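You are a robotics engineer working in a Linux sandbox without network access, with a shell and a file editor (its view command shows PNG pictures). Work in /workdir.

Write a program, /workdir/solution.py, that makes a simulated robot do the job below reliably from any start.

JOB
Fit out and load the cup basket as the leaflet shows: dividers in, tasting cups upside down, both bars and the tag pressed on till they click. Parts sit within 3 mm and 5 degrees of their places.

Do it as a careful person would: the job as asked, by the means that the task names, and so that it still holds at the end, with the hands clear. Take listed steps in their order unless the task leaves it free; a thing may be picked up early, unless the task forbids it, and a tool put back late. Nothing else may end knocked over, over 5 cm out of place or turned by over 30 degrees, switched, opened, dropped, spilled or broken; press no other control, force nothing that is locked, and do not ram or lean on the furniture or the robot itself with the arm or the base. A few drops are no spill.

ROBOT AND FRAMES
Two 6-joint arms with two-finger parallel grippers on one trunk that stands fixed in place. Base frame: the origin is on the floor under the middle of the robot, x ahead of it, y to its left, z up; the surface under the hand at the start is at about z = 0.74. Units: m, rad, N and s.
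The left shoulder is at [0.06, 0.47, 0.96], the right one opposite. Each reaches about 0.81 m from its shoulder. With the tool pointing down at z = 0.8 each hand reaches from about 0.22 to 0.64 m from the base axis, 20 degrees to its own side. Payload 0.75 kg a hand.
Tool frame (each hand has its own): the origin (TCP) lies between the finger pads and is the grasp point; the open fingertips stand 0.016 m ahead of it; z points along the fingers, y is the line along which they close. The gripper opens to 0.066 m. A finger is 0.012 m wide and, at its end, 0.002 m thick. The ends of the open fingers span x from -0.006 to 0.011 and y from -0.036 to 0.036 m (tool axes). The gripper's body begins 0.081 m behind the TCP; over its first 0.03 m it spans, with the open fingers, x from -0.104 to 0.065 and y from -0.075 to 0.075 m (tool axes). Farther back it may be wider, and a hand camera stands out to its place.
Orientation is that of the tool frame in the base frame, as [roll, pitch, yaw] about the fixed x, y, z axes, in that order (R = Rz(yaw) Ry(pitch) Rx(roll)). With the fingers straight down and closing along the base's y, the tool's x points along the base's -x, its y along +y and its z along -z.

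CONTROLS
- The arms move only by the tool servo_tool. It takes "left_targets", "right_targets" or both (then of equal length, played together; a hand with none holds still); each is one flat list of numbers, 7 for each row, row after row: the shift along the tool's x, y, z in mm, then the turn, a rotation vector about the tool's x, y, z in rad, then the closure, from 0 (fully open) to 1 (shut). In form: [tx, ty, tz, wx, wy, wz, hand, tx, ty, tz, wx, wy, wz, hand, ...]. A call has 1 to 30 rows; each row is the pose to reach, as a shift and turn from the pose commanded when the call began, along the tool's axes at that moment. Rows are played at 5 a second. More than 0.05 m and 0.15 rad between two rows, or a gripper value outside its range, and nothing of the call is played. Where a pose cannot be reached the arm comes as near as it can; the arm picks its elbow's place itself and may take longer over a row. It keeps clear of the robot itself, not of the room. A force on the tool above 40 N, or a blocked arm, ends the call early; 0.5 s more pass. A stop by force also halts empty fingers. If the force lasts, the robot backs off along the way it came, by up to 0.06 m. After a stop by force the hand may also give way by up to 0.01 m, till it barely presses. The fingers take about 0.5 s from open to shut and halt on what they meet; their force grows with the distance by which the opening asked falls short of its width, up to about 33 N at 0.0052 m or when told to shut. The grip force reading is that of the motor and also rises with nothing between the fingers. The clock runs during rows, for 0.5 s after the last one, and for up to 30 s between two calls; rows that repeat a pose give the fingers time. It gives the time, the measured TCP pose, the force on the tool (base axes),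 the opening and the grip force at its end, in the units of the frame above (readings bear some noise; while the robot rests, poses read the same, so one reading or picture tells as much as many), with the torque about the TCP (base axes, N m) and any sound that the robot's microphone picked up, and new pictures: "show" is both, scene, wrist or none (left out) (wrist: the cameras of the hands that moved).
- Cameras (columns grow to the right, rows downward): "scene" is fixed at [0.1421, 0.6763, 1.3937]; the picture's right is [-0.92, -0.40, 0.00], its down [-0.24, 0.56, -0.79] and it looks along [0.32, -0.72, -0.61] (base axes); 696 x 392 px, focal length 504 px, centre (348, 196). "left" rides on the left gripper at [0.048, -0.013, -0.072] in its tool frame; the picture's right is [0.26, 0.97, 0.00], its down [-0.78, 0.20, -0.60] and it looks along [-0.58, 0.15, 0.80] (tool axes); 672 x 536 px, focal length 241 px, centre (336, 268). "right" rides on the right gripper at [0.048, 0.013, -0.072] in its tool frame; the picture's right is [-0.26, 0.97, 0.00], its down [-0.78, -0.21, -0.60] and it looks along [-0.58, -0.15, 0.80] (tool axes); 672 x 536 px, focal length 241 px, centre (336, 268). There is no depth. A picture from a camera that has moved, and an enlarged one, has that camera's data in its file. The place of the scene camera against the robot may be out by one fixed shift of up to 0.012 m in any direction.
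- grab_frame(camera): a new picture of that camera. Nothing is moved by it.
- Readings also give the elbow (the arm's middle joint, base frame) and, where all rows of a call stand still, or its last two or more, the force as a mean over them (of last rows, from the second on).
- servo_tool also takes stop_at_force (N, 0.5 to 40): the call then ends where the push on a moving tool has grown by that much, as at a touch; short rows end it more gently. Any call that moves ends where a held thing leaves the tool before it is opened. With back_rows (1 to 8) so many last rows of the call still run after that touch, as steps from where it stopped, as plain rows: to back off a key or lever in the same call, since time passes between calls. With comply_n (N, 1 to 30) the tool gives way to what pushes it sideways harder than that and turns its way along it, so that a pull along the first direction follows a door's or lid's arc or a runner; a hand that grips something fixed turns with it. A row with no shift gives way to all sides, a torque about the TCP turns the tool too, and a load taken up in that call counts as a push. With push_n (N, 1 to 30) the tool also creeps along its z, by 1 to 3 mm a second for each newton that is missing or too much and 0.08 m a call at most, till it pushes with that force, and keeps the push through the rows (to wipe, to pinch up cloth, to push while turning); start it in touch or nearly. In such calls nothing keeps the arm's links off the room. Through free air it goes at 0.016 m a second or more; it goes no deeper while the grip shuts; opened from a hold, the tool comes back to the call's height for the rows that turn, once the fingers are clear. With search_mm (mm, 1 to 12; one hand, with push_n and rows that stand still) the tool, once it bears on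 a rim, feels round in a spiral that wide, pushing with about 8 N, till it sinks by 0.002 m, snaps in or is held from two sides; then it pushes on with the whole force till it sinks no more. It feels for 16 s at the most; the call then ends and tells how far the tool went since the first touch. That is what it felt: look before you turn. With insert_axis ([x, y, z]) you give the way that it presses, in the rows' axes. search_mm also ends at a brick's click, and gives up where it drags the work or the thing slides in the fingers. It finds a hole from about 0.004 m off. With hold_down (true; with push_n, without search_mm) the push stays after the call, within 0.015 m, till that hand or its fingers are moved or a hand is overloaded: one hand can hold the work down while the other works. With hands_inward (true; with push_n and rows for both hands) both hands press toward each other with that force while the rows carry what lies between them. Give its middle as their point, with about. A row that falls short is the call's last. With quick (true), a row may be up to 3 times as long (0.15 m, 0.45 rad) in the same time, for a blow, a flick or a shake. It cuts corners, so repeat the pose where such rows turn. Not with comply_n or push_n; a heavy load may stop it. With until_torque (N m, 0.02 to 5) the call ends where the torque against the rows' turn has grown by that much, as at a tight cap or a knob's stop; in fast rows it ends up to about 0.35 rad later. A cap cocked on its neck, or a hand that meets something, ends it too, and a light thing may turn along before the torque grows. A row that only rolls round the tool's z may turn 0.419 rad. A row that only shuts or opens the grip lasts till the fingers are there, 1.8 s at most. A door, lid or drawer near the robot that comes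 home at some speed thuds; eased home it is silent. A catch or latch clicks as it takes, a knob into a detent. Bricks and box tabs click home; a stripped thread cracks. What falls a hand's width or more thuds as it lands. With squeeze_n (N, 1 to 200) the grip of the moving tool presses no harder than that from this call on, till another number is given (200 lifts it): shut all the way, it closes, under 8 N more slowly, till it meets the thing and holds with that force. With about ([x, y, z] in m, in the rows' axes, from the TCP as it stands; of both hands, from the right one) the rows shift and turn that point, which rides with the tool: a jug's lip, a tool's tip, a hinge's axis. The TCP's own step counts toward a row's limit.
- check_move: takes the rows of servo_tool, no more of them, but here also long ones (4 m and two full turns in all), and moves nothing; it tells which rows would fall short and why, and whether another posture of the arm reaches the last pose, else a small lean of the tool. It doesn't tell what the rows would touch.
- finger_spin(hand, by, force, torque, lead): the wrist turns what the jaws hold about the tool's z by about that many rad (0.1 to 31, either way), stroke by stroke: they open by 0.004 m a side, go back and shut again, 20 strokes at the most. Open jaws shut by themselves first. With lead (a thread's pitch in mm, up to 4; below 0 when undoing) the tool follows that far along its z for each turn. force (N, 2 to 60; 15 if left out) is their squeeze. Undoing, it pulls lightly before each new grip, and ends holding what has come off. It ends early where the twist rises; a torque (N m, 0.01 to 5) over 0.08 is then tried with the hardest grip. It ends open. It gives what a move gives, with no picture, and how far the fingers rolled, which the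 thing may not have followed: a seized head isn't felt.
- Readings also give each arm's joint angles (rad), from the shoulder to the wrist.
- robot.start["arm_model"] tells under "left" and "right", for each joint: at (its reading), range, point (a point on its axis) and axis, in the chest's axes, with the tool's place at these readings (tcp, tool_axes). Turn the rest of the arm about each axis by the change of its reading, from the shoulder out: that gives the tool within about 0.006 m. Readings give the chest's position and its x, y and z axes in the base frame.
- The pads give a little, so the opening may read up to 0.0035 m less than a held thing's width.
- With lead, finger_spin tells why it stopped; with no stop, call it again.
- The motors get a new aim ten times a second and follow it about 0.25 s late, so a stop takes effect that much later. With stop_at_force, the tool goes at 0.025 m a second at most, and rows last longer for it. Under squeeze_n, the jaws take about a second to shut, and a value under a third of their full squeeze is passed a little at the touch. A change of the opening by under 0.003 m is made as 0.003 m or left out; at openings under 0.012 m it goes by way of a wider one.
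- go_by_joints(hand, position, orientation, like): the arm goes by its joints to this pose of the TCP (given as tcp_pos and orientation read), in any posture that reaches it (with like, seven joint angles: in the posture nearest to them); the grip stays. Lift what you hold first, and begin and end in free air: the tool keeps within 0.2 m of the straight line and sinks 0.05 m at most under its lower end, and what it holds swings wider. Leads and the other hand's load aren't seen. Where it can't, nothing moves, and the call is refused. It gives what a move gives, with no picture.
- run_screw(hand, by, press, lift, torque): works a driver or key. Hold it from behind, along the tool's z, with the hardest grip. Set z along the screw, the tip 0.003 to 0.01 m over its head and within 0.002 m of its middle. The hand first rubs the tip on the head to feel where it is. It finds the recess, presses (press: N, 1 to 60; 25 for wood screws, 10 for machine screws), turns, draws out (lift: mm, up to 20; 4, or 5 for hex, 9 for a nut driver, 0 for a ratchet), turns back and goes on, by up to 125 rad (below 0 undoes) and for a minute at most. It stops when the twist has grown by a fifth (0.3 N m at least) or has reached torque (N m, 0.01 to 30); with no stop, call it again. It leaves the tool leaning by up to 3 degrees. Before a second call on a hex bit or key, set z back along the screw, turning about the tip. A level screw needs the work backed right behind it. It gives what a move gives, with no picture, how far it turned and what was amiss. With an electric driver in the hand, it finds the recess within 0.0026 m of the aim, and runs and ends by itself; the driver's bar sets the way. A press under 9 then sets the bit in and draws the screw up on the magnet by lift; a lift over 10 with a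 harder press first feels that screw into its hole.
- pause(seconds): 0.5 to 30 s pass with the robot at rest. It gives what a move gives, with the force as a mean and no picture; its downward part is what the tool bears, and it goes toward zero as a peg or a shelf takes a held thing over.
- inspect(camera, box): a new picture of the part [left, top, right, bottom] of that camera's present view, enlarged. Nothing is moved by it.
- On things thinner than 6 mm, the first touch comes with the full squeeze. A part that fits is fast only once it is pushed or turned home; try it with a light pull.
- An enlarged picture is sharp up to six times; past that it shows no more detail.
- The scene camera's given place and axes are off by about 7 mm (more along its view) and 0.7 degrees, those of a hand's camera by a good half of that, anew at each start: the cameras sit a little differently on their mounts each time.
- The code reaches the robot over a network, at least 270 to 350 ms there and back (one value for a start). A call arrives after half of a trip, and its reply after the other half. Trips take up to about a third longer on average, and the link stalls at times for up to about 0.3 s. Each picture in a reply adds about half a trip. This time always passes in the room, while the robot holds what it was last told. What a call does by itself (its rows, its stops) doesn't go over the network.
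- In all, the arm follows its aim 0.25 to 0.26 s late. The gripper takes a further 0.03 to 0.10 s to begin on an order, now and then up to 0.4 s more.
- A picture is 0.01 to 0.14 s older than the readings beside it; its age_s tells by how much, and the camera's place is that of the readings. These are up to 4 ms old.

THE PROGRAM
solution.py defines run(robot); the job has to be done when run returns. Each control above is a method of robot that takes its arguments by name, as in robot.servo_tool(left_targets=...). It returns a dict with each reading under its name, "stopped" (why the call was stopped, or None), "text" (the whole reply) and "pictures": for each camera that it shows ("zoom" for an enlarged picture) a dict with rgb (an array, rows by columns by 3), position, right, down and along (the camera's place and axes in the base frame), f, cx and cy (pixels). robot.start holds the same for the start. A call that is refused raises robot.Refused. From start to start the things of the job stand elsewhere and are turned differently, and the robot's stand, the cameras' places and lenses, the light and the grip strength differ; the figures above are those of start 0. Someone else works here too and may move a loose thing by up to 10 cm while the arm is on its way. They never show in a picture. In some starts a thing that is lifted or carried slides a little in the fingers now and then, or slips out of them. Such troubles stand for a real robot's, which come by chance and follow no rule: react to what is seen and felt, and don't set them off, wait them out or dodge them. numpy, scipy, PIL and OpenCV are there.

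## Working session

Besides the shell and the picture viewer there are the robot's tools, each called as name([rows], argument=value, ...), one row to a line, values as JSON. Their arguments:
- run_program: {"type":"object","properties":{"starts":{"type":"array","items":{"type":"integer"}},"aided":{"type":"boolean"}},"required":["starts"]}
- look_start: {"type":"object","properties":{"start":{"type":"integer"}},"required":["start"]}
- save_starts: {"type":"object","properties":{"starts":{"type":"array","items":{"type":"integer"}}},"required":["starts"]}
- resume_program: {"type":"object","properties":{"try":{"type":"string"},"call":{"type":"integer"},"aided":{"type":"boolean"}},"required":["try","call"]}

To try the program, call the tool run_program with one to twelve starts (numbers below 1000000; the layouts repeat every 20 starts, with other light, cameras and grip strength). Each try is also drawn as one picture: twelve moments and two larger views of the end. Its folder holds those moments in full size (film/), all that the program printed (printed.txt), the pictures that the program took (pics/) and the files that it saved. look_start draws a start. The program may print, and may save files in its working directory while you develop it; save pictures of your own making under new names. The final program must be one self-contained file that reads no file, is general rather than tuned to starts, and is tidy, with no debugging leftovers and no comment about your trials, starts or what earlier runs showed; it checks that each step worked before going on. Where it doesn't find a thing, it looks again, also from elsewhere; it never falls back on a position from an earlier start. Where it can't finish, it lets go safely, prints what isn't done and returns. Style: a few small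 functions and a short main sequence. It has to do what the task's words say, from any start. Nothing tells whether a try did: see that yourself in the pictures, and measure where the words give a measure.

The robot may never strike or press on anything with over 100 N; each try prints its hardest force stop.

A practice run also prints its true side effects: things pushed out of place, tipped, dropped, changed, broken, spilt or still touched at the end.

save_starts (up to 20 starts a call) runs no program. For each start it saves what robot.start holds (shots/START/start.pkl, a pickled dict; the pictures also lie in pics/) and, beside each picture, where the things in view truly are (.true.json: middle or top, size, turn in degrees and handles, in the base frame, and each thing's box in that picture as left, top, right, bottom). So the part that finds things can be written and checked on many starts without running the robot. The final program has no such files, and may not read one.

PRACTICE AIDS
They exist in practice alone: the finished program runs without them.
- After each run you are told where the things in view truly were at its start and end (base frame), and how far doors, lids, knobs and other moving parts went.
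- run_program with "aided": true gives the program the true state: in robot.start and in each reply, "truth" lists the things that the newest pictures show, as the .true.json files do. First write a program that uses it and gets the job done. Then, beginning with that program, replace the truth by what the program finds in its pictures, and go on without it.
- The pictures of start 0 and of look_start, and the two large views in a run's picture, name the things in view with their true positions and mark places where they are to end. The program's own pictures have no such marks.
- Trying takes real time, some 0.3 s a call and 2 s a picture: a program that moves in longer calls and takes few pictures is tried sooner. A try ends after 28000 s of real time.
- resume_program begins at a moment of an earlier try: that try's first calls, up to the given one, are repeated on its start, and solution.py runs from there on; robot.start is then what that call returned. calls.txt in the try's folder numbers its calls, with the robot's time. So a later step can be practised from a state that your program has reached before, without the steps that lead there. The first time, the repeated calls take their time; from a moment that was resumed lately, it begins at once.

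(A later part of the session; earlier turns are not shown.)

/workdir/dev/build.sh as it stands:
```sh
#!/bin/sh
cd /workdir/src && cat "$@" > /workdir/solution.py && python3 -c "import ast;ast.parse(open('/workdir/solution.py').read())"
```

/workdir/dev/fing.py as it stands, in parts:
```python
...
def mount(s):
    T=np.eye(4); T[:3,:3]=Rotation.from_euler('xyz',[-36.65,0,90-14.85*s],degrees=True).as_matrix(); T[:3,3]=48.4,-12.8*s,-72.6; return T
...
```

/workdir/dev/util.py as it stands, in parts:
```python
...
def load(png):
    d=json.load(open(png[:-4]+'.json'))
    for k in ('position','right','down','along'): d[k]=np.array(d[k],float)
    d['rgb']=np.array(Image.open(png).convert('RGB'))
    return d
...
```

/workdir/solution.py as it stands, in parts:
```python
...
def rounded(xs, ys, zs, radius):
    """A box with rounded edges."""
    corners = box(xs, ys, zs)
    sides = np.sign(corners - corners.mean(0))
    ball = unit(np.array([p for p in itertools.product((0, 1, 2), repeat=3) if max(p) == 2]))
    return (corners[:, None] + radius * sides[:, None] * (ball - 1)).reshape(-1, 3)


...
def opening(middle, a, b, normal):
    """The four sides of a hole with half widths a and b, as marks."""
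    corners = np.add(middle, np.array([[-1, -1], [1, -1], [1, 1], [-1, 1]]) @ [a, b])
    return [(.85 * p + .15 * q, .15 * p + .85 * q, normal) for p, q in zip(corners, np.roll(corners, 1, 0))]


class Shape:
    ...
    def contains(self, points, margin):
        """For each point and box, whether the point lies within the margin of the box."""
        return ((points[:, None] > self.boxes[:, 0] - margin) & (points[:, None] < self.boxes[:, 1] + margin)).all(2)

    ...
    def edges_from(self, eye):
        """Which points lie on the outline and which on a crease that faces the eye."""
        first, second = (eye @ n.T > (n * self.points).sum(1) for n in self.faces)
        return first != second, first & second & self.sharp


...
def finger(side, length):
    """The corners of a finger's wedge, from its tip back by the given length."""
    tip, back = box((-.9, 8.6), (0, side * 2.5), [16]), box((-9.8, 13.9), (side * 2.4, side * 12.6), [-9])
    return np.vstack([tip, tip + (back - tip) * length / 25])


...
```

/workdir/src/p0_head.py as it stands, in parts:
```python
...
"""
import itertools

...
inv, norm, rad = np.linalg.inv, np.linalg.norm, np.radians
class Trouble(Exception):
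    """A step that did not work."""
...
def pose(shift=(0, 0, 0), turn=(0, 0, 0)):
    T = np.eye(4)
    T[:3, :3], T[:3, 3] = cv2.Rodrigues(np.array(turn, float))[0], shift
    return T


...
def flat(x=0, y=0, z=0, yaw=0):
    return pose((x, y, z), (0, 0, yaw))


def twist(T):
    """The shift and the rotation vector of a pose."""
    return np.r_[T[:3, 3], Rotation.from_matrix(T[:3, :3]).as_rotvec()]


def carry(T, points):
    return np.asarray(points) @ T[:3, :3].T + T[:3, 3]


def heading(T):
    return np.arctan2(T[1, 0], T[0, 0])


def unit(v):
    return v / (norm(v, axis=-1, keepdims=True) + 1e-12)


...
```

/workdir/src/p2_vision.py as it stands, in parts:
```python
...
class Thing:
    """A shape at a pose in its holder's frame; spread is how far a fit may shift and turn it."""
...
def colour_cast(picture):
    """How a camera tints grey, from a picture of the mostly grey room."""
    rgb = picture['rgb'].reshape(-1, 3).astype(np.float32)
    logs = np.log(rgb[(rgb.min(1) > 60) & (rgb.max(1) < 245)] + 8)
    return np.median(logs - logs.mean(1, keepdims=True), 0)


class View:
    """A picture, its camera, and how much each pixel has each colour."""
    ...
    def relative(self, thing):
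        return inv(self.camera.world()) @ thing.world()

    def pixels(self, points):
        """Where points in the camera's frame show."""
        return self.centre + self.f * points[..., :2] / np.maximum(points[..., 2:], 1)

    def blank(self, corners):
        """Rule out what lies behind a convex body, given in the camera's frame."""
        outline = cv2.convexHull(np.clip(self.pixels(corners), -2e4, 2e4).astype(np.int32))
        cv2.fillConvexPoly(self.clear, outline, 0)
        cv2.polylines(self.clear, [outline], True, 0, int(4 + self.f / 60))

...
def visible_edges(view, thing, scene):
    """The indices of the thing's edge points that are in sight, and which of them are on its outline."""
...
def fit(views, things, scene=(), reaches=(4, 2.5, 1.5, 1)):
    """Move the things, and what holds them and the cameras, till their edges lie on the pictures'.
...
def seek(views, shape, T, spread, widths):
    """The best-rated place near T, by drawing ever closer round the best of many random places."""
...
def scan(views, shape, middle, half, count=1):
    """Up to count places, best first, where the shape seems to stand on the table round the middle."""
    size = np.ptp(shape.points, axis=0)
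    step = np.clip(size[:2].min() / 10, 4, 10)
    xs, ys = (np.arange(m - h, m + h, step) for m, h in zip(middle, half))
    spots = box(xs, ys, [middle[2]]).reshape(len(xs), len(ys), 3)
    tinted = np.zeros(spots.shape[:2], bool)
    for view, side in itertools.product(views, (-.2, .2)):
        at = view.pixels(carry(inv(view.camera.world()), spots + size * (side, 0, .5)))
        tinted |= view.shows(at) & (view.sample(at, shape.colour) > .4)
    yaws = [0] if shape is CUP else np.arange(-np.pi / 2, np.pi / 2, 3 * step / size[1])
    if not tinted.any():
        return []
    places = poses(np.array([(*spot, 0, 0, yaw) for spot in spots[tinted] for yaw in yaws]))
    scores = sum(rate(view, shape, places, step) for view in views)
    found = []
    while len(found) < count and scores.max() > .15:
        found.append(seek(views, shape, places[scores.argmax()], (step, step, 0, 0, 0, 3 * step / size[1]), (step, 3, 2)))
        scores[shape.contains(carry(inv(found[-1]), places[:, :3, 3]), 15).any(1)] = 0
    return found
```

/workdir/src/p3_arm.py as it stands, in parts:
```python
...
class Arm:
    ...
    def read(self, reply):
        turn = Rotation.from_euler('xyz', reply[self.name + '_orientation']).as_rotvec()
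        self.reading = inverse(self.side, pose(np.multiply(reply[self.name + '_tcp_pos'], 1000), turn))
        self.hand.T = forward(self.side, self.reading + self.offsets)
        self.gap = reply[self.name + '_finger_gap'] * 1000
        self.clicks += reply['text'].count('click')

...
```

View /workdir/tmp/a.png

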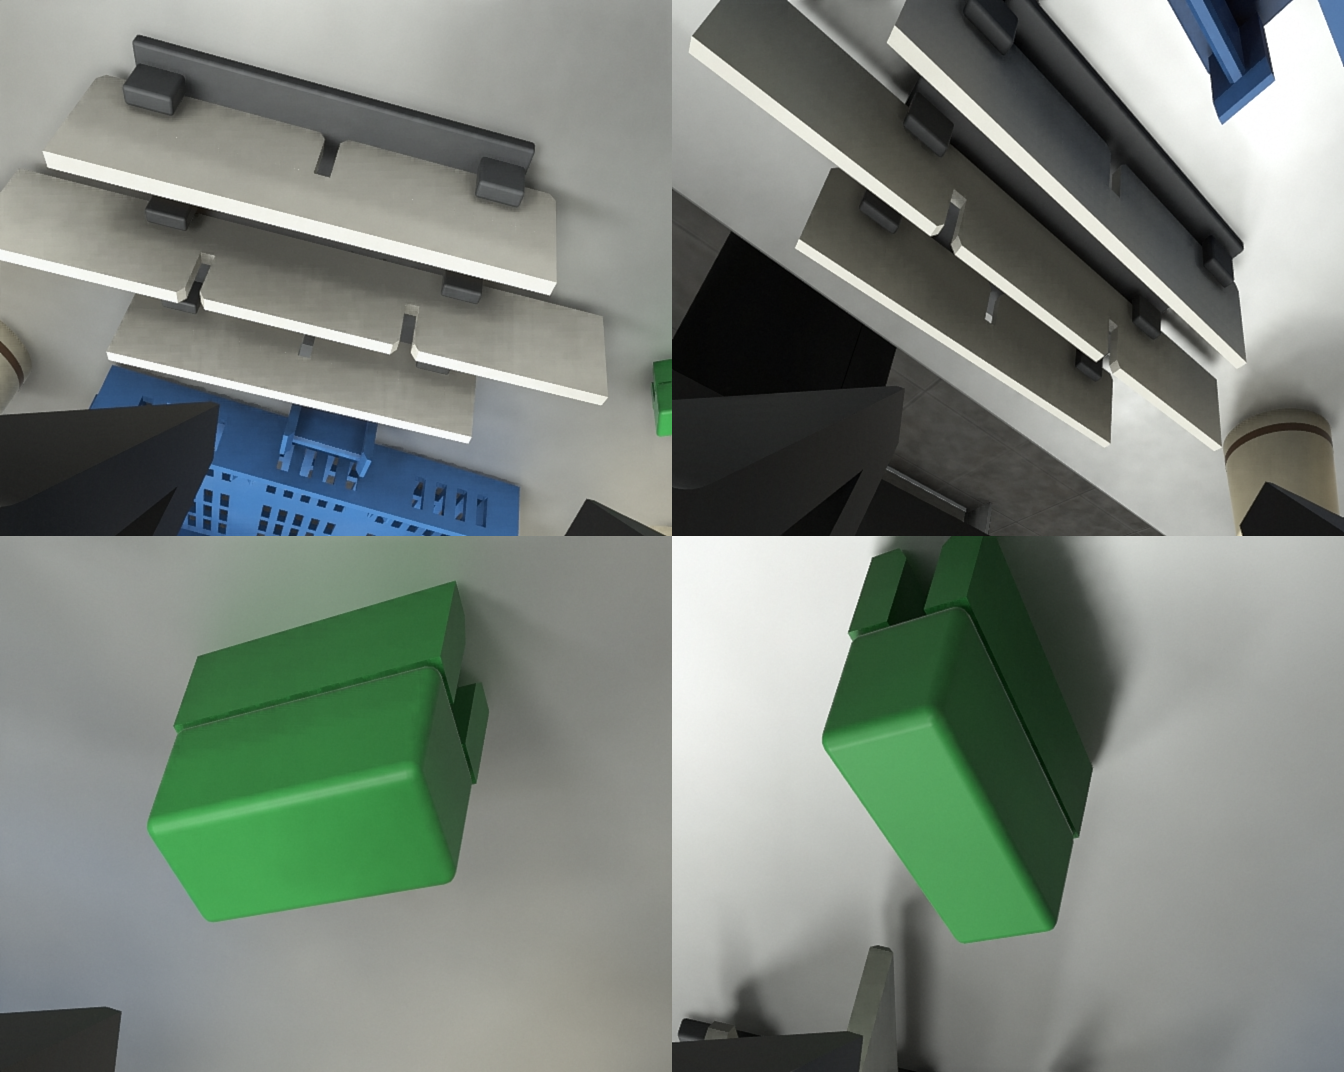

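```bash
cd /workdir/src && python3 - <<'EOF'
import re
s=open('p0_head.py').read()
s=s.replace("return np.arctan2(T[1, 0], T[0, 0])","return np.arctan2(-T[0, 1], T[1, 1])")
open('p0_head.py','w').write(s)
EOF
cat > p1_shapes.py <<'EOF'
# ---------------------------------------------------------------- shapes

def box(xs, ys, zs):
    return np.array(list(itertools.product(xs, ys, zs)), float)


def rounded(xs, ys, zs, radius):
    """A box with rounded edges."""
    corners, ball = box(xs, ys, zs), unit(box((0, 1), (0, 1), (0, 1))[1:])
    return (corners[:, None] + radius * np.sign(corners - corners.mean(0))[:, None] * (ball - 1)).reshape(-1, 3)


def sheet(*outline):
    """A piece of divider, from its corners along y and z."""
    return np.array([(x, y, z) for x in (-2, 2) for y, z in outline], float)


def mirrored(*pieces):
    return [piece * (1, side, 1) for piece in pieces for side in (-1, 1)]


def circle(radius, z):
    angle = np.arange(36) * np.pi / 18
    return np.c_[radius * np.cos(angle), radius * np.sin(angle), np.full(36, z)]


def hole(middle, a, b, normal):
    """The four sides of a hole with half widths a and b, as marks."""
    corners = np.add(middle, np.array([[-1, -1], [1, -1], [1, 1], [-1, 1]]) @ [a, b])
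    return [(.85 * p + .15 * q, .15 * p + .85 * q, normal) for p, q in zip(corners, np.roll(corners, 1, 0))]


class Shape:
    """Convex pieces and marks on them, kept as their planes and as points along their edges."""

    def __init__(self, colour, pieces, marks=(), step=2.5):
        hulls = [ConvexHull(piece) for piece in pieces]
        planes = [np.unique(hull.equations.round(6), axis=0) for hull in hulls]
        self.colour, self.planes, self.firsts = colour, np.vstack(planes), np.cumsum([0, *map(len, planes[:-1])])
        edges = [(a, b, n, n, -1) for a, b, n in marks]
        for k, hull in enumerate(hulls):
            normals = hull.equations[:, :3]
            for (i, corner), j in np.ndenumerate(hull.neighbors):
                if i < j and normals[i] @ normals[j] < .99999:
                    edges.append((*hull.points[np.delete(hull.simplices[i], corner)], normals[i], normals[j], k))
        a, b, n1, n2, owner = (np.array(column) for column in zip(*edges))
        lengths = norm(b - a, axis=1)
        at = np.arange(step / 2, lengths.sum(), step)
        i = np.searchsorted(lengths.cumsum(), at)
        points = b[i] + (a - b)[i] * ((lengths.cumsum()[i] - at) / lengths[i])[:, None]
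        buried = (self.distances(points) < .01) & (owner[i, None] != np.arange(len(pieces))) & (owner[i, None] >= 0)
        self.points, i = points[~buried.any(1)], i[~buried.any(1)]
        self.along, self.faces, self.outward = unit(b - a)[i], np.stack([n1[i], n2[i]]), unit(n1 + n2)[i]
        self.sharp = (owner[i] < 0) | ((n1 * n2).sum(1)[i] < .3)

    def distances(self, points):
        """For each point and piece, about how far the point lies outside it."""
        return np.maximum.reduceat(points @ self.planes[:, :3].T + self.planes[:, 3], self.firsts, 1)

    def hides(self, points, eye):
        """Which points lie behind one of the pieces."""
        near, far = (p @ self.planes[:, :3].T + self.planes[:, 3] + .05 for p in (points, eye))
        cuts = near / (near - far + 1e-9)
        enter = np.maximum.reduceat(np.where(near >= far, cuts, -1), self.firsts, 1)
        leave = np.minimum.reduceat(np.where(near < far, cuts, 1), self.firsts, 1)
        return ((enter > 0) & (enter < leave)).any(1)

    def edges_from(self, eye, i=slice(None)):
        """Which points lie on the outline and which on a crease that faces the eye."""
        first, second = (eye @ n[i].T > (n[i] * self.points[i]).sum(1) for n in self.faces)
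        return first != second, first & second & self.sharp[i]


def basket_shape():
    """The basket's x runs away from the tag's holder, its y along the bars."""
    pieces, marks = [box((-72, 72), (-108, 108), (0, 4))], []
    for s in (-1, 1):
        pieces += [box((s * 72, s * 76), (-112, 112), (0, 40)), box((-72, 72), (s * 108, s * 112), (0, 40)),
                   box((-103, -89), (s * 16.4, s * 20.7), (3, 29.4))]
        for k in (-1, 1):
            x = 36 * k
            pieces += [box((k * 2.3, k * 5.6), (s * 103, s * 108), (4, 38.6)),
                       box((x - 13.5, x + 13.5), (s * 112, s * 124), (0, 67)),
                       box((x - 13.5, x + 13.5), (s * 119.9, s * 124), (67, 78))]
            for m in (-1, 1):
                pieces += [box((s * 67, s * 72), (x + m * 2.3, x + m * 5.6), (4, 38.6)),
                           box((x + m * 9.3, x + m * 13.5), (s * 109.6, s * 119.9), (67, 74.3))]
        for y in (-72, 0, 72):
            for i, j in itertools.product((-20, 0, 20), range(-22, 23, 11)):
                marks += hole((36 * s + i, y + j, 4), (7.8, 0, 0), (0, 2.8, 0), (0, 0, 1))
            for j, (x, side) in itertools.product((-18, -6, 6, 18), ((76, 1), (71.9, -1))):
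                marks += hole((s * x, y + j, 23.3), (0, 3, 0), (0, 0, 8.75), (s * side, 0, 0))
    pieces += [box((-105, -76), (-21, 21), (0, 3)), box((-97.9, -94.3), (-16.4, 16.4), (3, 26.4))]
    return Shape('blue', pieces, marks, 3.5)


def cup_shape(R=28.5, r=25, H=59, b0=7, b1=11, e=3):
    band = [(p, q, unit(p * (1, 1, 0))) for z in (b0, b1) for ring in [circle(R + (r - R) * z / (H - e), z)]
            for p, q in zip(ring, np.roll(ring, 1, 0))]
    rings = ((R, 0), (r, H - e), (r - .3 * e, H - .3 * e), (r - e, H))
    return Shape('cream', [np.vstack([circle(r, z) for r, z in rings])], band)


def long_shape(L=107.5, H=39, S=19, c=3):
    return Shape(None, [sheet((-L, S), (-L, c), (c - L, 0), (L - c, 0), (L, c), (L, S)),
                        sheet((-33.6, S), (-33.6, H - 2), (-31.6, H), (31.6, H), (33.6, H - 2), (33.6, S))]
                 + mirrored(sheet((38.4, S), (38.4, H - 2), (40.4, H), (L, H), (L, S))), step=1.5)


def short_shape(L=71.5, H=39, S=20, c=3):
    return Shape(None, [sheet((-L, S), (-L, H), (L, H), (L, S))]
                 + mirrored(sheet((2.4, S), (2.4, 2), (4.4, 0), (L - c, 0), (L, c), (L, S))), step=1.5)


def bar_shape(w=9, L=119.5, H=14, r=1.5):
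    return Shape('orange', [rounded((-w, w), (-L, L), (0, H), r)])


def tag_shape(w=7, L=16, H=26, l=12, r=1.5):
    return Shape('green', [rounded((-w, w), (-L, L), (l, H), r)]
                 + [box((s * 2.2, s * w), (-L, L), (0, l)) for s in (-1, 1)], step=1)


def rack_shape(w=43, L=60, H=3):
    return Shape('dark', [box((-w, w), (-L, L), (0, H))])


def finger(side, length):
    """The corners of a finger's wedge, from its tip back by the given length."""
    tip, back = box((-.9, 8.6), (0, side * 2.5), [16]), box((-9.8, 13.9), (side * 2.4, side * 12.6), [-9])
    return np.vstack([tip, tip + (back - tip) * length / 25])


@functools.lru_cache
def hand_shape(side, gap):
    """The fingers, the camera and the gripper's body."""
    return Shape(None, [finger(s, 97) + (0, s * gap / 2, 0) for s in (-1, 1)]
                 + [box((39, 65), (-26 * side, 0), (-93, -67)), box((-104, 45), (-75, 75), (-200, -81))], step=6)


BASKET, CUP, LONG, SHORT = basket_shape(), cup_shape(), long_shape(), short_shape()
BASKET_BLOCK = Shape('blue', [box((-76, 76), (-112, 112), (0, 40)), box((-104, -76), (-21, 21), (0, 31))]
                     + mirrored(*(box((x - 13.5, x + 13.5), (112, 124), (0, 78)) for x in (-36, 36))))
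RACK, BAR, TAG = rack_shape(), bar_shape(), tag_shape()
FINGERTIPS = Shape('dark', [finger(s, 25) + (0, 33 * s, 0) for s in (-1, 1)], step=1)


EOF
sed -i 's/^import itertools/import functools\nimport itertools/' p0_head.py
python3 - <<'EOF'
s=open('/workdir/src/p2_vision.py').read()
s=s.replace("step = np.clip(size[:2].min() / 10, 4, 10)","step = np.clip(size[1] / 20, 4, 8)")
s=s.replace("scores[shape.contains(carry(inv(found[-1]), places[:, :3, 3]), 15).any(1)] = 0","scores[shape.distances(carry(inv(found[-1]), places[:, :3, 3])).min(1) < 15] = 0")
open('/workdir/src/p2_vision.py','w').write(s)
EOF
cat > /workdir/dev/core.py <<'EOF'
import sys; sys.path.insert(0,'/workdir/dev')
import os
for f in('p0_head','p1_shapes','p2_vision','p3_arm','p4_bench','p5_job'):
    if os.path.exists(f'/workdir/src/{f}.py'): exec(compile(open(f'/workdir/src/{f}.py').read(),f'/workdir/src/{f}.py','exec'))
import util
from util import load,pickle,glob
import time
np.set_printoptions(suppress=True,linewidth=220,precision=2)
def overlay(v,things,scene=(),col=(255,0,0)):
    im=(255*((v.image**2-.01).clip(0,1))**.8).astype(np.uint8)
    for t in things:
        i,o=visible_edges(v,t,scene)
        for u,w in np.floor(v.pixels(carry(v.relative(t),t.shape.points[i]))+.5).astype(int): im[w,u]=col
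    return im
def small(im,k=.66): return cv2.resize(im,None,fx=k,fy=k,interpolation=cv2.INTER_AREA)
def show(ims,cols=2,path='/workdir/tmp/a.png'): util.sheet(ims,cols,path)
EOF
cd /workdir/dev; cat > t1.py <<'EOF'
from core import *
for st in range(20):
    S=pickle.load(open(f'/workdir/shots/{st}/start.pkl','rb')); line=f'{st} '
    for name,side in(('left',1),('right',-1)):
        p=S['pictures'][name]
        M=pose((48.4,-12.8*side,-72.6),Rotation.from_euler('xyz',(-36.65,0,90-14.85*side),degrees=True).as_rotvec())
        cam=Thing(None,M,(2.5,2.5,5,.004,.004,.004)); v=View(p,cam,colour_cast(p))
        cam.T=inv(seek([v],FINGERTIPS,np.eye(4),(4,4,6,0,0,0),(3,2,1)))@M
        sf=fit([v],[Thing(FINGERTIPS,np.eye(4))],(),(2,1,.5))
        line+=f'{name} {sf[0]:.2f} {twist(inv(M)@cam.T)[:3]} '
    print(line,np.round(S['left_tcp_pos'],2),S['chest position'] if 'chest position' in S else [k for k in S if 'chest' in k])
EOF
python3 t1.py
```

```text
0 left 0.48 [-1.4  -1.54  8.47] right 0.50 [-1.13 -2.05  3.21]  [0.34 0.08 1.  ] [0.0, 0.0001, 0.9599]
1 left 0.28 [ 3.92  3.85 -6.98] right 0.50 [3.2  3.11 1.14]  [0.47 0.37 1.  ] [0.0, -0.0001, 0.9602]
2 left 0.51 [-0.24 -2.03 -3.51] right 0.53 [-0.45  0.66  7.25]  [0.36 0.21 1.01] [0.0001, -0.0002, 0.9599]
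3 left 0.55 [-0.74 -0.25 -1.15] right 0.54 [ 0.77  0.17 -1.53]  [0.33 0.25 1.08] [-0.0, 0.0001, 0.9601]
4 left 0.45 [-8.43  0.74  2.32] right 0.52 [ 0.85  1.48 -7.09]  [0.28 0.09 1.05] [-0.0001, -0.0, 0.9601]
5 left 0.47 [ 1.62  3.82 -6.9 ] right 0.52 [-0.53 -3.3   1.11]  [0.34 0.11 0.99] [0.0001, 0.0, 0.9602]
6 left 0.51 [-3.21  4.14 -1.41] right 0.50 [0.43 3.53 2.66]  [0.27 0.09 1.05] [-0.0001, 0.0001, 0.9599]
7 left 0.52 [-2.88 -1.31 -7.09] right 0.56 [-2.69 -2.13 10.6 ]  [0.34 0.08 1.02] [0.0001, -0.0, 0.9599]
8 left 0.51 [ 2.7  -1.54 -1.65] right 0.54 [-1.35  0.3  -0.02]  [0.33 0.13 1.01] [0.0, -0.0001, 0.96]
9 left 0.53 [-0.68 -4.28  1.07] right 0.22 [0.   3.79 1.22]  [0.37 0.18 0.99] [-0.0001, -0.0001, 0.96]
10 left 0.50 [-1.69  0.15 -3.43] right 0.52 [0.34 0.81 6.69]  [0.27 0.1  1.08] [0.0, 0.0001, 0.96]
11 left 0.52 [ 1.43 -2.26  8.69] right 0.53 [-1.41 -3.92  4.82]  [0.28 0.06 1.05] [-0.0002, -0.0002, 0.9598]
12 left 0.50 [-0.68  2.28  0.79] right 0.51 [ 1.59  3.81 -8.15]  [0.28 0.08 1.08] [0.0, -0.0, 0.9602]
13 left 0.49 [ 0.63 -2.13  2.11] right 0.56 [-5.36 -1.85 -1.61]  [0.32 0.16 1.04] [0.0, 0.0002, 0.9601]
14 left 0.54 [-0.34  0.72  6.07] right 0.51 [ 1.04 -0.89 11.27]  [0.34 0.11 1.02] [0.0002, -0.0, 0.9599]
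15 left 0.49 [ 3.59 -2.06  6.68] right 0.51 [-2.09  0.84  8.39]  [0.27 0.1  1.08] [0.0001, 0.0, 0.96]
16 left 0.44 [ 4.09  2.88 -4.97] right 0.47 [-1.9   1.08 -0.27]  [0.35 0.23 1.  ] [0.0002, -0.0002, 0.96]
17 left 0.51 [-0.44 -1.38 -3.09] right 0.48 [-1.11 -5.31 -0.2 ]  [0.33 0.12 0.99] [0.0, -0.0, 0.9598]
18 left 0.47 [-3.81 -1.32  2.73] right 0.49 [ 1.5  -1.32  4.03]  [0.37 0.18 0.99] [-0.0001, -0.0, 0.96]
19 left 0.55 [2.17 1.41 6.67] right 0.47 [-0.52 -3.99  0.76]  [0.27 0.1  1.07] [-0.0, -0.0, 0.9602]
```

```bash
cd /workdir/src && cat > p3_arm.py <<'EOF'


# ---------------------------------------------------------------- arms

UPPER_ARM, FOREARM, WRIST, ELBOW_OFFSET, REACH = 305.85, 300., 199.8, .196, 598
TOOL_AXES = pose(turn=(0, np.pi / 2, 0))
LEVERS = np.array([650, 650, 400, 200, 200, 120])


def shoulder(side):
    return np.array([60, 470 * side, 960.])


def forward(side, q):
    """The tool's pose for waist, shoulder, elbow, forearm roll, wrist pitch and wrist roll."""
    return (pose(shoulder(side), (0, 0, q[0])) @ pose(turn=(0, q[1] + ELBOW_OFFSET, 0))
            @ pose((0, 0, UPPER_ARM), (0, q[2] - ELBOW_OFFSET - np.pi / 2, 0)) @ pose((FOREARM, 0, 0), (q[3], 0, 0))
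            @ pose(turn=(0, q[4], 0)) @ pose((WRIST, 0, 0), (q[5], 0, 0)) @ TOOL_AXES)


def wrist_from_shoulder(side, T):
    return T[:3, 3] - WRIST * T[:3, 2] - shoulder(side)


def inverse(side, T, reach=UPPER_ARM + FOREARM - .01):
    """The joints for a pose or, where it is out of reach, for the nearest one with the same axes."""
    w = wrist_from_shoulder(side, T)
    bend = np.arccos((min(norm(w), reach) ** 2 - UPPER_ARM ** 2 - FOREARM ** 2) / (2 * UPPER_ARM * FOREARM))
    lean = np.arctan2(norm(w[:2]), w[2]) - np.arctan2(FOREARM * np.sin(bend), UPPER_ARM + FOREARM * np.cos(bend))
    waist = np.arctan2(w[1], w[0])
    M = inv(flat(yaw=waist) @ pose(turn=(0, lean + bend - np.pi / 2, 0))) @ T @ TOOL_AXES.T
    return np.array([waist, lean - ELBOW_OFFSET, bend + ELBOW_OFFSET, np.arctan2(M[1, 0], -M[2, 0]),
                     np.arccos(M[0, 0]), np.arctan2(M[0, 1], M[0, 2])])


def tool_pose(point, azimuth, tilt):
    """Fingers down, leaning by tilt toward the azimuth (degrees), with the camera trailing."""
    return flat(*point, rad(azimuth)) @ pose(turn=(0, np.pi - rad(tilt), 0))


def between(A, B, step):
    """Poses on the straight way from A to B, at most step mm apart."""
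    swing, shift = heading(B) - heading(A), (B - A)[:3, 3]
    turn = twist(inv(flat(yaw=swing) @ A) @ B)[3:]
    count = int(max(norm(shift), 250 * (abs(swing) + norm(turn))) / step) + 1
    return [flat(*A[:3, 3] + shift * k, swing * k) @ pose(-A[:3, 3]) @ A @ pose(turn=turn * k)
            for k in np.arange(1, count + 1) / count]


class Arm:
    """One arm, its hand and its camera. Poses are true ones: the joints' offsets are allowed for."""

    def __init__(self, robot, name):
        self.robot, self.name, self.side = robot, name, 1 if name == 'left' else -1
        self.lens, self.cast = robot.start['pictures'][name], colour_cast(robot.start['pictures'][name])
        axes = Rotation.from_euler('xyz', (-36.65, 0, 90 - 14.85 * self.side), degrees=True)
        self.mount = pose((48.4, -12.8 * self.side, -72.6), axes.as_rotvec())
        self.hand, self.rest = Thing(None, np.eye(4)), tool_pose((300, 380 * self.side, 1030), -20 * self.side, 5)
        self.offsets, self.opening, self.command, self.clicks = np.zeros(6), 66, None, 0
        self.read(robot.start)

    def read(self, reply):
        turn = Rotation.from_euler('xyz', reply[self.name + '_orientation']).as_rotvec()
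        self.reading = inverse(self.side, pose(np.multiply(reply[self.name + '_tcp_pos'], 1000), turn))
        self.gap = reply[self.name + '_finger_gap'] * 1000
        self.hand.T = forward(self.side, self.reading + self.offsets)
        self.hand.shape = hand_shape(self.side, round(self.gap))
        self.clicks += reply['text'].count('click')

    def slack(self, q):
        """Gravity and friction make a joint rest anywhere in a band: its middle and half width."""
        out = norm(wrist_from_shoulder(self.side, forward(self.side, q))[:2])
        return np.array([0, -.043 * out, -11, 0, -1, 0]) / 1000, np.array([5, 6 + .016 * out, 9, 4, 3, 5]) / 1000

    def joints(self, T):
        """What the joints read when the tool is truly at T."""
        return inverse(self.side, T, REACH) - self.offsets

    def swing(self, T):
        """Go by the joints; after this the robot's commanded pose is known."""
        self.command = self.joints(T) + self.slack(self.joints(T))[0]
        T = forward(self.side, self.command)
        self.read(self.robot.go_by_joints(hand=self.name, position=(T[:3, 3] / 1000).tolist(),
                                          orientation=Rotation.from_matrix(T[:3, :3]).as_euler('xyz').tolist()))

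    def play(self, commands, **options):
        """Play joint commands as rows."""
        path = [forward(self.side, q) for q in [self.command, *commands]]
        rows = [row for A, B in zip(path, path[1:]) for row in between(A, B, 35)]
        for first in range(0, len(rows), 30):
            origin, part = inv(forward(self.side, self.command)), rows[first:first + 30]
            targets = [float(value) for T in part for value in (*twist(origin @ T), 1 - self.opening / 66)]
            reply = self.robot.servo_tool(**{self.name + '_targets': targets}, **options)
            self.read(reply)
            self.command = self.reading if reply['stopped'] else inverse(self.side, part[-1])
            if reply['stopped']:
                raise Trouble(reply['stopped'])

    def move(self, *goals, step=28, **options):
        """Go through the goals on straight lines, leading each joint by its slack."""
        joints = [self.joints(T) for A, B in zip([self.hand.T, *goals], goals) for T in between(A, B, step)]
        commands = []
        for before, q in zip([self.reading, *joints], joints):
            middle, half = self.slack(q)
            commands.append(q + middle + .9 * half * np.clip((q - before) * LEVERS, -1, 1))
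        self.play(commands + [commands[-1]] * 2 + [q + middle], **options)

    def off(self, T):
        """How far the tool is from T; its height counts less, a turn as at the end of a bar."""
        return max(norm((self.hand.T - T)[:3, 3] * (1, 1, .6)), 110 * norm(twist(inv(self.hand.T) @ T)[3:]))

    def settle(self, T, within=1., tries=4):
        """Nudge the joints till the tool is at T."""
        goal, extra = self.joints(T), np.zeros((3, 6))
        middle, half = self.slack(goal)
        for _ in range(tries):
            if self.off(T) < within:
                break
            short = goal - self.reading
            way = (np.sign(short) * (abs(short) * LEVERS > .4)).astype(int)
            self.play([goal + middle + way * half + extra[way, range(6)]] * 3 + [goal + middle])
            extra[way, range(6)] += abs(way) * np.clip(goal - self.reading, -.25 * half, .25 * half)

    def aim(self, point, azimuth, tilt, distance):
        """Go to where the camera sees a point just past the fingertips; the azimuth is toward the other arm."""
        camera = tool_pose(point, -azimuth * self.side, tilt) @ pose(np.multiply((.14, 0, -.99), distance))
        self.move(camera @ pose(-self.mount[:3, 3]))

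    def look(self, points=None):
        """A view of everything, or enlarged round the given points."""
        camera = Thing(None, self.hand.T @ self.mount)
        if points is None:
            picture = self.robot.grab_frame(camera=self.name)['pictures'][self.name]
        else:
            size, seen = np.array(self.lens['rgb'].shape[1::-1]), carry(inv(camera.T), points)
            seen = np.clip(size / 2 + self.lens['f'] * seen[:, :2] / np.maximum(seen[:, 2:], 10), 0, size)
            half = size / 2 * np.clip((np.ptp(seen, axis=0) / size).max(), .25, .98)
            middle = np.clip((seen.min(0) + seen.max(0)) / 2, half, size - half)
            window = np.r_[middle - half, middle + half].round().astype(int).tolist()
            picture = self.robot.inspect(camera=self.name, box=window)['pictures']['zoom']
        view = View(picture, camera, self.cast)
        for s in (-1, 1):
            view.blank(carry(inv(self.mount), finger(s, 85) + (0, s * self.gap / 2, 0)))
        return view

    def find_fingers(self):
        """Set the camera's mount by where the open fingertips show, against one background after another."""
        for azimuth in (0, 45, 90):
            self.aim((480, 150 * self.side, 740), azimuth, 0, 280)
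            camera, picture = Thing(None, self.mount, (2.5, 2.5, 5, .004, .004, .004)), self.robot.grab_frame(camera=self.name)
            views = [View(p, camera, self.cast) for p in (self.lens, picture['pictures'][self.name])]
            camera.T = inv(seek(views, FINGERTIPS, np.eye(4), (4, 4, 6, 0, 0, 0), (3, 2, 1))) @ camera.T
            if fit(views, [Thing(FINGERTIPS, np.eye(4))], (), (2, 1, .5))[0] > .35:
                self.mount = camera.T
                return
        raise Trouble(f'the {self.name} fingertips are not seen')
EOF
cat > p4_bench.py <<'EOF'


# ---------------------------------------------------------------- the bench

def around(T, half, top):
    """The corners of a box that stands round a pose."""
    return carry(T, box((-half[0], half[0]), (-half[1], half[1]), (0, top)))


def sight_basket(view, middle, half):
    """The basket's pose as one view from an uncalibrated arm shows it, or None."""
    for T in scan([view], BASKET_BLOCK, middle, half, 2):
        T = seek([view], BASKET_BLOCK, T, (10, 10, 12, .06, .06, .08), (8, 6, 5, 4, 3, 3, 2, 2))
        basket = Thing(BASKET, T, (5, 5, 5, .03, .03, .03))
        if fit([view], [basket], (), (4, 3, 2, 2, 1.5, 1, 1, .7))[0] > .5:
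            return basket.T


def reconcile(arms, sightings):
    """Set the joints' offsets so that all sightings show one basket, flat on the table; gives its pose."""
    spread = np.r_[rad([2, .3, .3, 4, 2, 3]), .5, .5, .7, rad([.3] * 3)]

    def errors(state):
        for arm, part in zip(arms, state[4:].reshape(2, 12) * spread):
            arm.offsets, arm.skew = part[:6], pose(part[6:9], part[9:])
        misses = [twist(inv(flat(*state[:4])) @ forward(arm.side, q + arm.offsets) @ arm.skew @ seen)
                  for arm, q, seen in sightings]
        return np.r_[np.ravel(np.divide(misses, (.7, .7, .7, .002, .002, .002))), (state[2] - 740) / 5, state[4:]]

    state = least_squares(errors, np.r_[550, 0, 740, np.zeros(25)], loss='soft_l1', f_scale=2).x
    errors(state)
    return flat(*state[:4])


def calibrate(arms):
    """Look at the basket from several sides with each hand, and learn where the hands truly are."""
    sightings, basket = [], None
    for arm in arms:
        arm.find_fingers()
        count = 0
        for azimuth, tilt, distance in ((40, 25, 380), (65, 35, 330), (90, 28, 250), (5, 30, 250), (45, 10, 300),
                                        (75, 15, 380), (20, 20, 350)):
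            middle = (560, 60, 740) if basket is None else basket[:3, 3]
            arm.aim(middle, azimuth, tilt, distance)
            view = arm.look(around(basket, (150, 170), 70) if count else None)
            T = sight_basket(view, middle, (80, 80) if count else (200, 250))
            if T is not None:
                sightings.append((arm, arm.reading, inv(arm.hand.T) @ T))
                basket, count = reconcile(arms, sightings), count + 1
                arm.hand.T = forward(arm.side, arm.reading + arm.offsets)
            if count == 4:
                break
        else:
            raise Trouble('the basket is not found')
        arm.move(arm.rest)
    for arm in arms:
        arm.mount = arm.skew @ arm.mount
    return basket
EOF
cat > x_survey.py <<'EOF'


import pickle,time
np.set_printoptions(suppress=True,linewidth=200,precision=2)
def run(robot):
    arms=[Arm(robot,'left'),Arm(robot,'right')]; LOG=[]
    g=globals(); f0=g['fit']
    def fit_(*a,**k):
        r=f0(*a,**k); print(np.round(r,2),end=' '); return r
    g['fit']=fit_
    for a in arms: a.swing(a.rest)
    t0=time.process_time()
    B=calibrate(arms); print('\nB',B[:3,3],np.degrees(heading(B)).round(1),[np.degrees(a.offsets) for a in arms],'cpu',round(time.process_time()-t0))
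    x,y,z=B[:3,3]; V=[]
    def keep(a,pts=None):
        g['View_']=None
        v=a.look(pts); V.append(dict(side=a.side,f=v.f,centre=v.centre,T=v.camera.T,clear=np.packbits(v.clear),cast=a.cast))
    for a in arms:
        s=a.side
        for pt,az,tilt,d in(((x-60,y+s*290,z),90,0,380),((x-170,y+s*140,z),0,0,380),((x-175,y,z),90,12,260)):
            a.aim(pt,az,tilt,d); keep(a)
        # positioning test at working poses
        for pt,az,tilt in(((480,s*90+60,z+150),-90*s,28),((520,s*50+20,z+130),-45*s,25)):
            T=tool_pose(pt,az,tilt); a.move(flat(z=60)@T,T); e=[a.off(T)]; e0=(T-a.hand.T)[:3,3]
            n=[0]; p0=a.play
            def play(c,**k): p0(c,**k); e.append(a.off(T))
            a.play=play; a.settle(T); a.play=p0
            T2=flat(z=-40)@T; a.move(T2,step=8)
            print(a.name,e0,np.array(e),'down',(T2-a.hand.T)[:3,3],round(a.off(T2),2))
        a.move(flat(z=80)@a.hand.T,a.rest)
    pickle.dump((B,V),open('survey.pkl','wb'))
EOF
../dev/build.sh p0_head.py p1_shapes.py p2_vision.py p3_arm.py p4_bench.py x_survey.py
```

```text
(no output)
```

run_program(starts=[15,2])

```text
start 15: the program ran to its end; ended at 144 s after 55 calls; force stops 0; side effects: none; picture: runs/014_start15/film.png
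truly, at the start (base frame, m): 
truly, at the end (base frame, m): 
[0.52] [0.74] [0.79] [0.8] [0.79] [0.53] [0.71] [0.76] [0.74] [0.75] 
B [614.56  63.79 743.57] -0.6 [array([ 0.07, -0.13,  0.13, -1.85, -1.32,  1.15]), array([-1.36, -0.  ,  0.  ,  1.58,  2.15, -3.64])] cpu 15
left [-0.64 -2.49 -0.68] [2.61 1.26 0.41] down [ 0.21 -1.35 -0.26] 1.38
left [ 0.43 -1.57 -0.12] [1.63 1.75 0.96] down [-1.18 -0.49 -1.05] 1.43
right [-0.65  2.09 -1.18] [2.3  1.07 1.44 2.33 0.52] down [ 0.67  0.72 -0.07] 0.99
right [-1.13  3.46  0.44] [3.65 0.4 ] down [1.1  2.3  0.73] 2.59

start 2: the program ran to its end; ended at 136 s after 51 calls; force stops 0; side effects: none; picture: runs/014_start2/film.png
truly, at the start (base frame, m): 
truly, at the end (base frame, m): 
[0.53] [0.68] [0.64] [0.64] [0.72] [0.53] [0.64] [0.66] [0.68] [0.73] 
B [565.27  69.72 745.07] 0.1 [array([-0.18, -0.14, -0.15,  0.13,  0.07, -4.38]), array([ 0.87, -0.02, -0.21, -2.23, -0.2 ,  1.54])] cpu 15
left [-0.3   0.26 -0.94] [0.69] down [ 0.18 -0.03 -0.32] 0.64
left [-0.63 -0.77  0.13] [1.   0.47] down [ 0.26 -0.14  0.36] 0.37
right [-0.72  3.34 -0.02] [3.42 1.15 0.58] down [-0.85  0.42  1.2 ] 1.19
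right [0.53 1.62 2.3 ] [2.19 2.21 0.81] down [-0.88 -0.51 -7.63] 4.69
```

```bash
cd /workdir/src && python3 - <<'EOF'
s=open('p3_arm.py').read()
s=s.replace("""        commands = []
        for before, q in zip([self.reading, *joints], joints):
            middle, half = self.slack(q)
            commands.append(q + middle + .9 * half * np.clip((q - before) * LEVERS, -1, 1))
""","""        commands, lead = [], 0
        for before, q in zip([self.reading, *joints], joints):
            (middle, half), lead = self.slack(q), np.clip(lead + (q - before) * LEVERS, -1, 1)
            commands.append(q + middle + lead * half)
""")
open('p3_arm.py','w').write(s)
s=open('x_survey.py').read()
s=s.replace("z+150","z+170").replace("z+130","z+165")
s=s.replace("    for a in arms: a.swing(a.rest)\n","""    for a in arms:
        a.swing(a.rest)
        def play(commands,_p=a.play,a=a,**k):
            q0,c0=a.reading,a.command; _p(commands,**k); LOG.append((a.side,q0,c0,np.array(commands),a.reading))
        a.play=play
""").replace("(B,V)","(B,V,LOG)")
open('x_survey.py','w').write(s)
EOF
../dev/build.sh p0_head.py p1_shapes.py p2_vision.py p3_arm.py p4_bench.py x_survey.py
```

```text
(no output)
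```

run_program(starts=[20,21,22,23,24,25,26,27,28,29])

```text
start 20: the program ran to its end; ended at 147 s after 57 calls; force stops 0; side effects: none; picture: runs/015_start20/film.png
truly, at the start (base frame, m): 
truly, at the end (base frame, m): 
[0.52] [0.76] [0.78] [0.8] [0.79] [0.55] [0.73] [0.79] [0.8] [0.79] 
B [568.89  23.47 743.58] 0.5 [array([-0.25,  0.08, -0.15,  1.51, -0.42,  0.1 ]), array([ 0.76,  0.15,  0.19, -1.06, -2.63, -0.03])] cpu 14
left [-2.59 -1.17  1.65] [3.01 1.54 1.19 1.59 0.76] down [-1.41 -0.26  0.81] 1.52
left [ 1.96 -0.22 -0.47] [2.   1.66 0.41] down [ 0.48 -1.06  1.44] 1.45
right [-3.12  0.17  4.84] [4.26 2.8  0.99] down [-0.67 -0.02  1.79] 1.26
right [0.64 0.24 2.9 ] [1.87 1.42 1.19 0.92] down [1.42 1.36 3.38] 2.83

start 21: the program ran to its end; ended at 146 s after 55 calls; force stops 0; side effects: none; picture: runs/015_start21/film.png
truly, at the start (base frame, m): 
truly, at the end (base frame, m): 
[0.52] [0.71] [0.73] [0.73] [0.73] [0.53] [0.7] [0.75] [0.72] [0.72] 
B [566.97 115.04 743.  ] -0.1 [array([ 1.78,  0.02, -0.1 , -5.66, -0.62, -2.09]), array([ 0.73,  0.3 , -0.09, -3.35,  0.69, -0.26])] cpu 17
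left [-2.28 -2.17  0.31] [3.15 2.07 0.77] down [-0.14 -0.34 -0.03] 0.58
left [0.97 0.24 2.09] [1.6  1.5  1.47 0.62] down [ 1.14 -1.17  0.72] 1.69
right [-1.49  1.13 -1.65] [2.12 1.71 1.65 2.04 3.1 ] down [0.39 0.27 2.49] 1.57
right [ 0.59  0.01 -0.13] [0.59] down [1.42 0.53 1.16] 1.67

start 22: the program ran to its end; ended at 145 s after 55 calls; force stops 0; side effects: none; picture: runs/015_start22/film.png
truly, at the start (base frame, m): 
truly, at the end (base frame, m): 
[0.54] [0.74] [0.78] [0.77] [0.79] [0.54] [0.69] [0.75] [0.73] [0.77] 
B [565.38  69.88 744.75] 0.0 [array([-0.13, -0.05, -0.16,  0.1 ,  0.04, -4.35]), array([ 0.89,  0.07, -0.27, -2.24, -0.26,  1.68])] cpu 16
left [-1.14  0.39  0.44] [1.24 0.86] down [ 0.88 -0.34  1.38] 1.25
left [1.67 0.17 1.55] [1.92 2.56 1.31 1.35 2.09] down [-1.2  -0.64  0.67] 1.42
right [0.68 2.72 1.14] [2.89 2.37 1.34 1.27 2.08] down [0.16 0.57 1.79] 1.23
right [ 0.28 -0.71  0.58] [0.84] down [0.82 0.12 0.3 ] 0.85

start 23: the program ran to its end; ended at 146 s after 53 calls; force stops 0; side effects: none; picture: runs/015_start23/film.png
truly, at the start (base frame, m): 
truly, at the end (base frame, m): 
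[0.55] [0.76] [0.72] [0.75] [0.78] [0.54] [0.72] [0.78] [0.73] [0.73] 
B [514.72 169.93 744.05] 0.1 [array([-0.76, -0.01,  0.05,  1.85, -0.24, -1.23]), array([ 1.55,  0.15,  0.06, -3.81, -0.77, -4.44])] cpu 17
left [-0.81 -0.95  0.72] [1.32 1.06 0.83] down [ 0.4  -0.4   1.09] 0.86
left [2.8  0.65 1.54] [3.02 0.42] down [ 1.11 -0.43  0.61] 1.25
right [-2.13  2.81 -1.31] [3.61 1.17 0.93] down [-0.01  0.63  1.01] 0.87
right [0.17 0.95 0.82] [1.09 1.73 0.71] down [1.11 0.76 1.63] 1.66

start 24: the program ran to its end; ended at 160 s after 61 calls; force stops 0; side effects: none; picture: runs/015_start24/film.png
truly, at the start (base frame, m): 
truly, at the end (base frame, m): 
[0.5] [0.66] [0.7] [0.68] [0.75] [0.52] [0.7] [0.76] [0.76] [0.77] 
B [517.53  18.08 743.  ] -0.3 [array([ 1.11, -0.16,  0.05, -3.31, -0.81,  0.7 ]), array([-0.54, -0.09,  0.02,  0.72,  0.02, -3.28])] cpu 14
left [-1.91 -2.26 -0.73] [2.99 1.47 1.15 2.72 0.9 ] down [ 0.38 -1.06 -0.38] 1.15
left [0.5  1.13 1.59] [1.56 1.84 1.36 1.26 1.74] down [ 1.25 -2.03  0.67] 2.41
right [-2.26  2.29  1.75] [3.38 1.28 1.4  1.5  2.36] down [0.05 1.47 0.37] 1.49
right [2.45 0.9  1.68] [2.8  1.43 2.01 0.95] down [1.12 0.96 1.07] 1.61

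start 25: the program ran to its end; ended at 143 s after 54 calls; force stops 0; side effects: none; picture: runs/015_start25/film.png
truly, at the start (base frame, m): 
truly, at the end (base frame, m): 
[0.55] [0.63] [0.64] [0.64] [0.71] [0.51] [0.7] [0.76] [0.76] [0.8] 
B [510.49  21.91 744.07] 0.2 [array([-0.31, -0.03,  0.04,  1.65,  1.51, -1.5 ]), array([ 2.35,  0.06, -0.18, -5.11, -0.39, -1.66])] cpu 14
left [-2.77 -2.24 -0.73] [3.59 0.93] down [ 0.05 -0.2   0.68] 0.45
left [ 1.6  -0.57  1.67] [1.97 1.39 1.3  0.76] down [-0.83  0.47  0.17] 0.96
right [-2.09  1.91  0.35] [2.84 0.8 ] down [0.05 1.42 1.41] 1.66
right [-0.93  1.06  0.54] [1.44 1.8  1.87 0.96] down [0.73 0.51 1.15] 1.13

start 26: the program ran to its end; ended at 155 s after 62 calls; force stops 0; side effects: none; picture: runs/015_start26/film.png
truly, at the start (base frame, m): 
truly, at the end (base frame, m): 
[0.55] [0.74] [0.78] [0.8] [0.79] [0.53] [0.74] [0.79] [0.79] [0.8] 
B [568.61  24.9  745.38] -0.0 [array([-0.63, -0.21,  0.11,  2.56, -0.73,  0.1 ]), array([-0.58, -0.4 , -0.14,  3.01, -1.11, -4.09])] cpu 14
left [-0.68 -1.83  2.16] [2.34 1.13 1.02 2.31 1.49] down [-0.42 -0.22  0.34] 0.61
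left [ 0.99 -0.13  0.33] [1.02 1.02 1.01 2.03 0.48] down [ 0.82 -0.79  0.83] 1.24
right [-1.07  2.86  1.74] [3.23 3.79 1.6  2.23 1.22] down [-0.11  0.39 -2.26] 1.42
right [1.57 2.15 1.92] [2.9  2.52 1.64 1.08 1.45] down [-1.89 -0.12  1.51] 2.1

start 27: the program ran to its end; ended at 144 s after 56 calls; force stops 0; side effects: none; picture: runs/015_start27/film.png
truly, at the start (base frame, m): 
truly, at the end (base frame, m): 
[0.32] [0.51] [0.65] [0.62] [0.64] [0.75] [0.62] [0.7] [0.8] [0.82] [0.8] 
B [513.95 -30.59 743.91] 0.0 [array([ 0.63, -0.12, -0.05, -1.71,  0.72,  2.95]), array([-0.88, -0.05, -0.04,  2.27,  0.7 , -2.55])] cpu 14
left [-0.3  -1.84 -0.3 ] [1.88 0.4 ] down [-0.55  0.23  0.54] 0.68
left [ 0.51 -0.76  1.8 ] [1.41 1.79 0.41] down [ 0.55 -0.66  0.9 ] 1.01
right [-2.2   3.18  1.76] [4.01 2.66 1.32 1.84 1.04] down [0.36 1.27 1.09] 1.47
right [0.92 0.85 1.14] [1.43 0.96] down [ 0.48 -0.42  0.31] 0.66

start 28: the program ran to its end; ended at 146 s after 55 calls; force stops 0; side effects: none; picture: runs/015_start28/film.png
truly, at the start (base frame, m): 
truly, at the end (base frame, m): 
[0.47] [0.71] [0.73] [0.76] [0.76] [0.5] [0.63] [0.66] [0.63] [0.72] 
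B [563.25  20.15 742.85] -0.3 [array([ 0.29, -0.14,  0.29, -0.64,  0.07,  1.62]), array([-1.78, -0.21, -0.07,  4.22,  2.04, -5.18])] cpu 13
left [-0.06 -0.76 -0.45] [0.81] down [-1.96  0.24 -0.78] 2.03
left [ 1.59 -0.75  3.66] [2.81 1.   3.39 1.58 1.14] down [-1.28  0.71  1.22] 1.64
right [-2.7   2.1  -0.76] [3.45 0.86] down [-1.02  1.08  1.48] 1.73
right [ 2.16 -0.29  3.12] [2.87 2.64 1.89 2.29 1.3 ] down [2.16 0.36 1.4 ] 2.35

start 29: the program ran to its end; ended at 136 s after 50 calls; force stops 0; side effects: none; picture: runs/015_start29/film.png
truly, at the start (base frame, m): 
truly, at the end (base frame, m): 
[0.47] [0.64] [0.59] [0.62] [0.69] [0.54] [0.75] [0.79] [0.81] [0.8] 
B [513.56  68.   746.49] -0.6 [array([-1.83, -0.12, -0.39,  3.57, -0.41, -2.02]), array([-0.05, -0.07, -0.25, -0.29,  1.32,  1.  ])] cpu 15
left [-0.26 -2.32  1.6 ] [2.52 0.9 ] down [ 0.44 -0.65  0.02] 0.78
left [1.1  2.12 0.06] [2.39 0.72] down [ 1.44 -0.73  0.58] 1.65
right [-1.53  3.71  1.57] [4.12 0.61] down [1.28 1.05 0.2 ] 1.66
right [0.04 0.24 3.17] [1.92 0.96] down [1.38 0.37 0.99] 1.54
```

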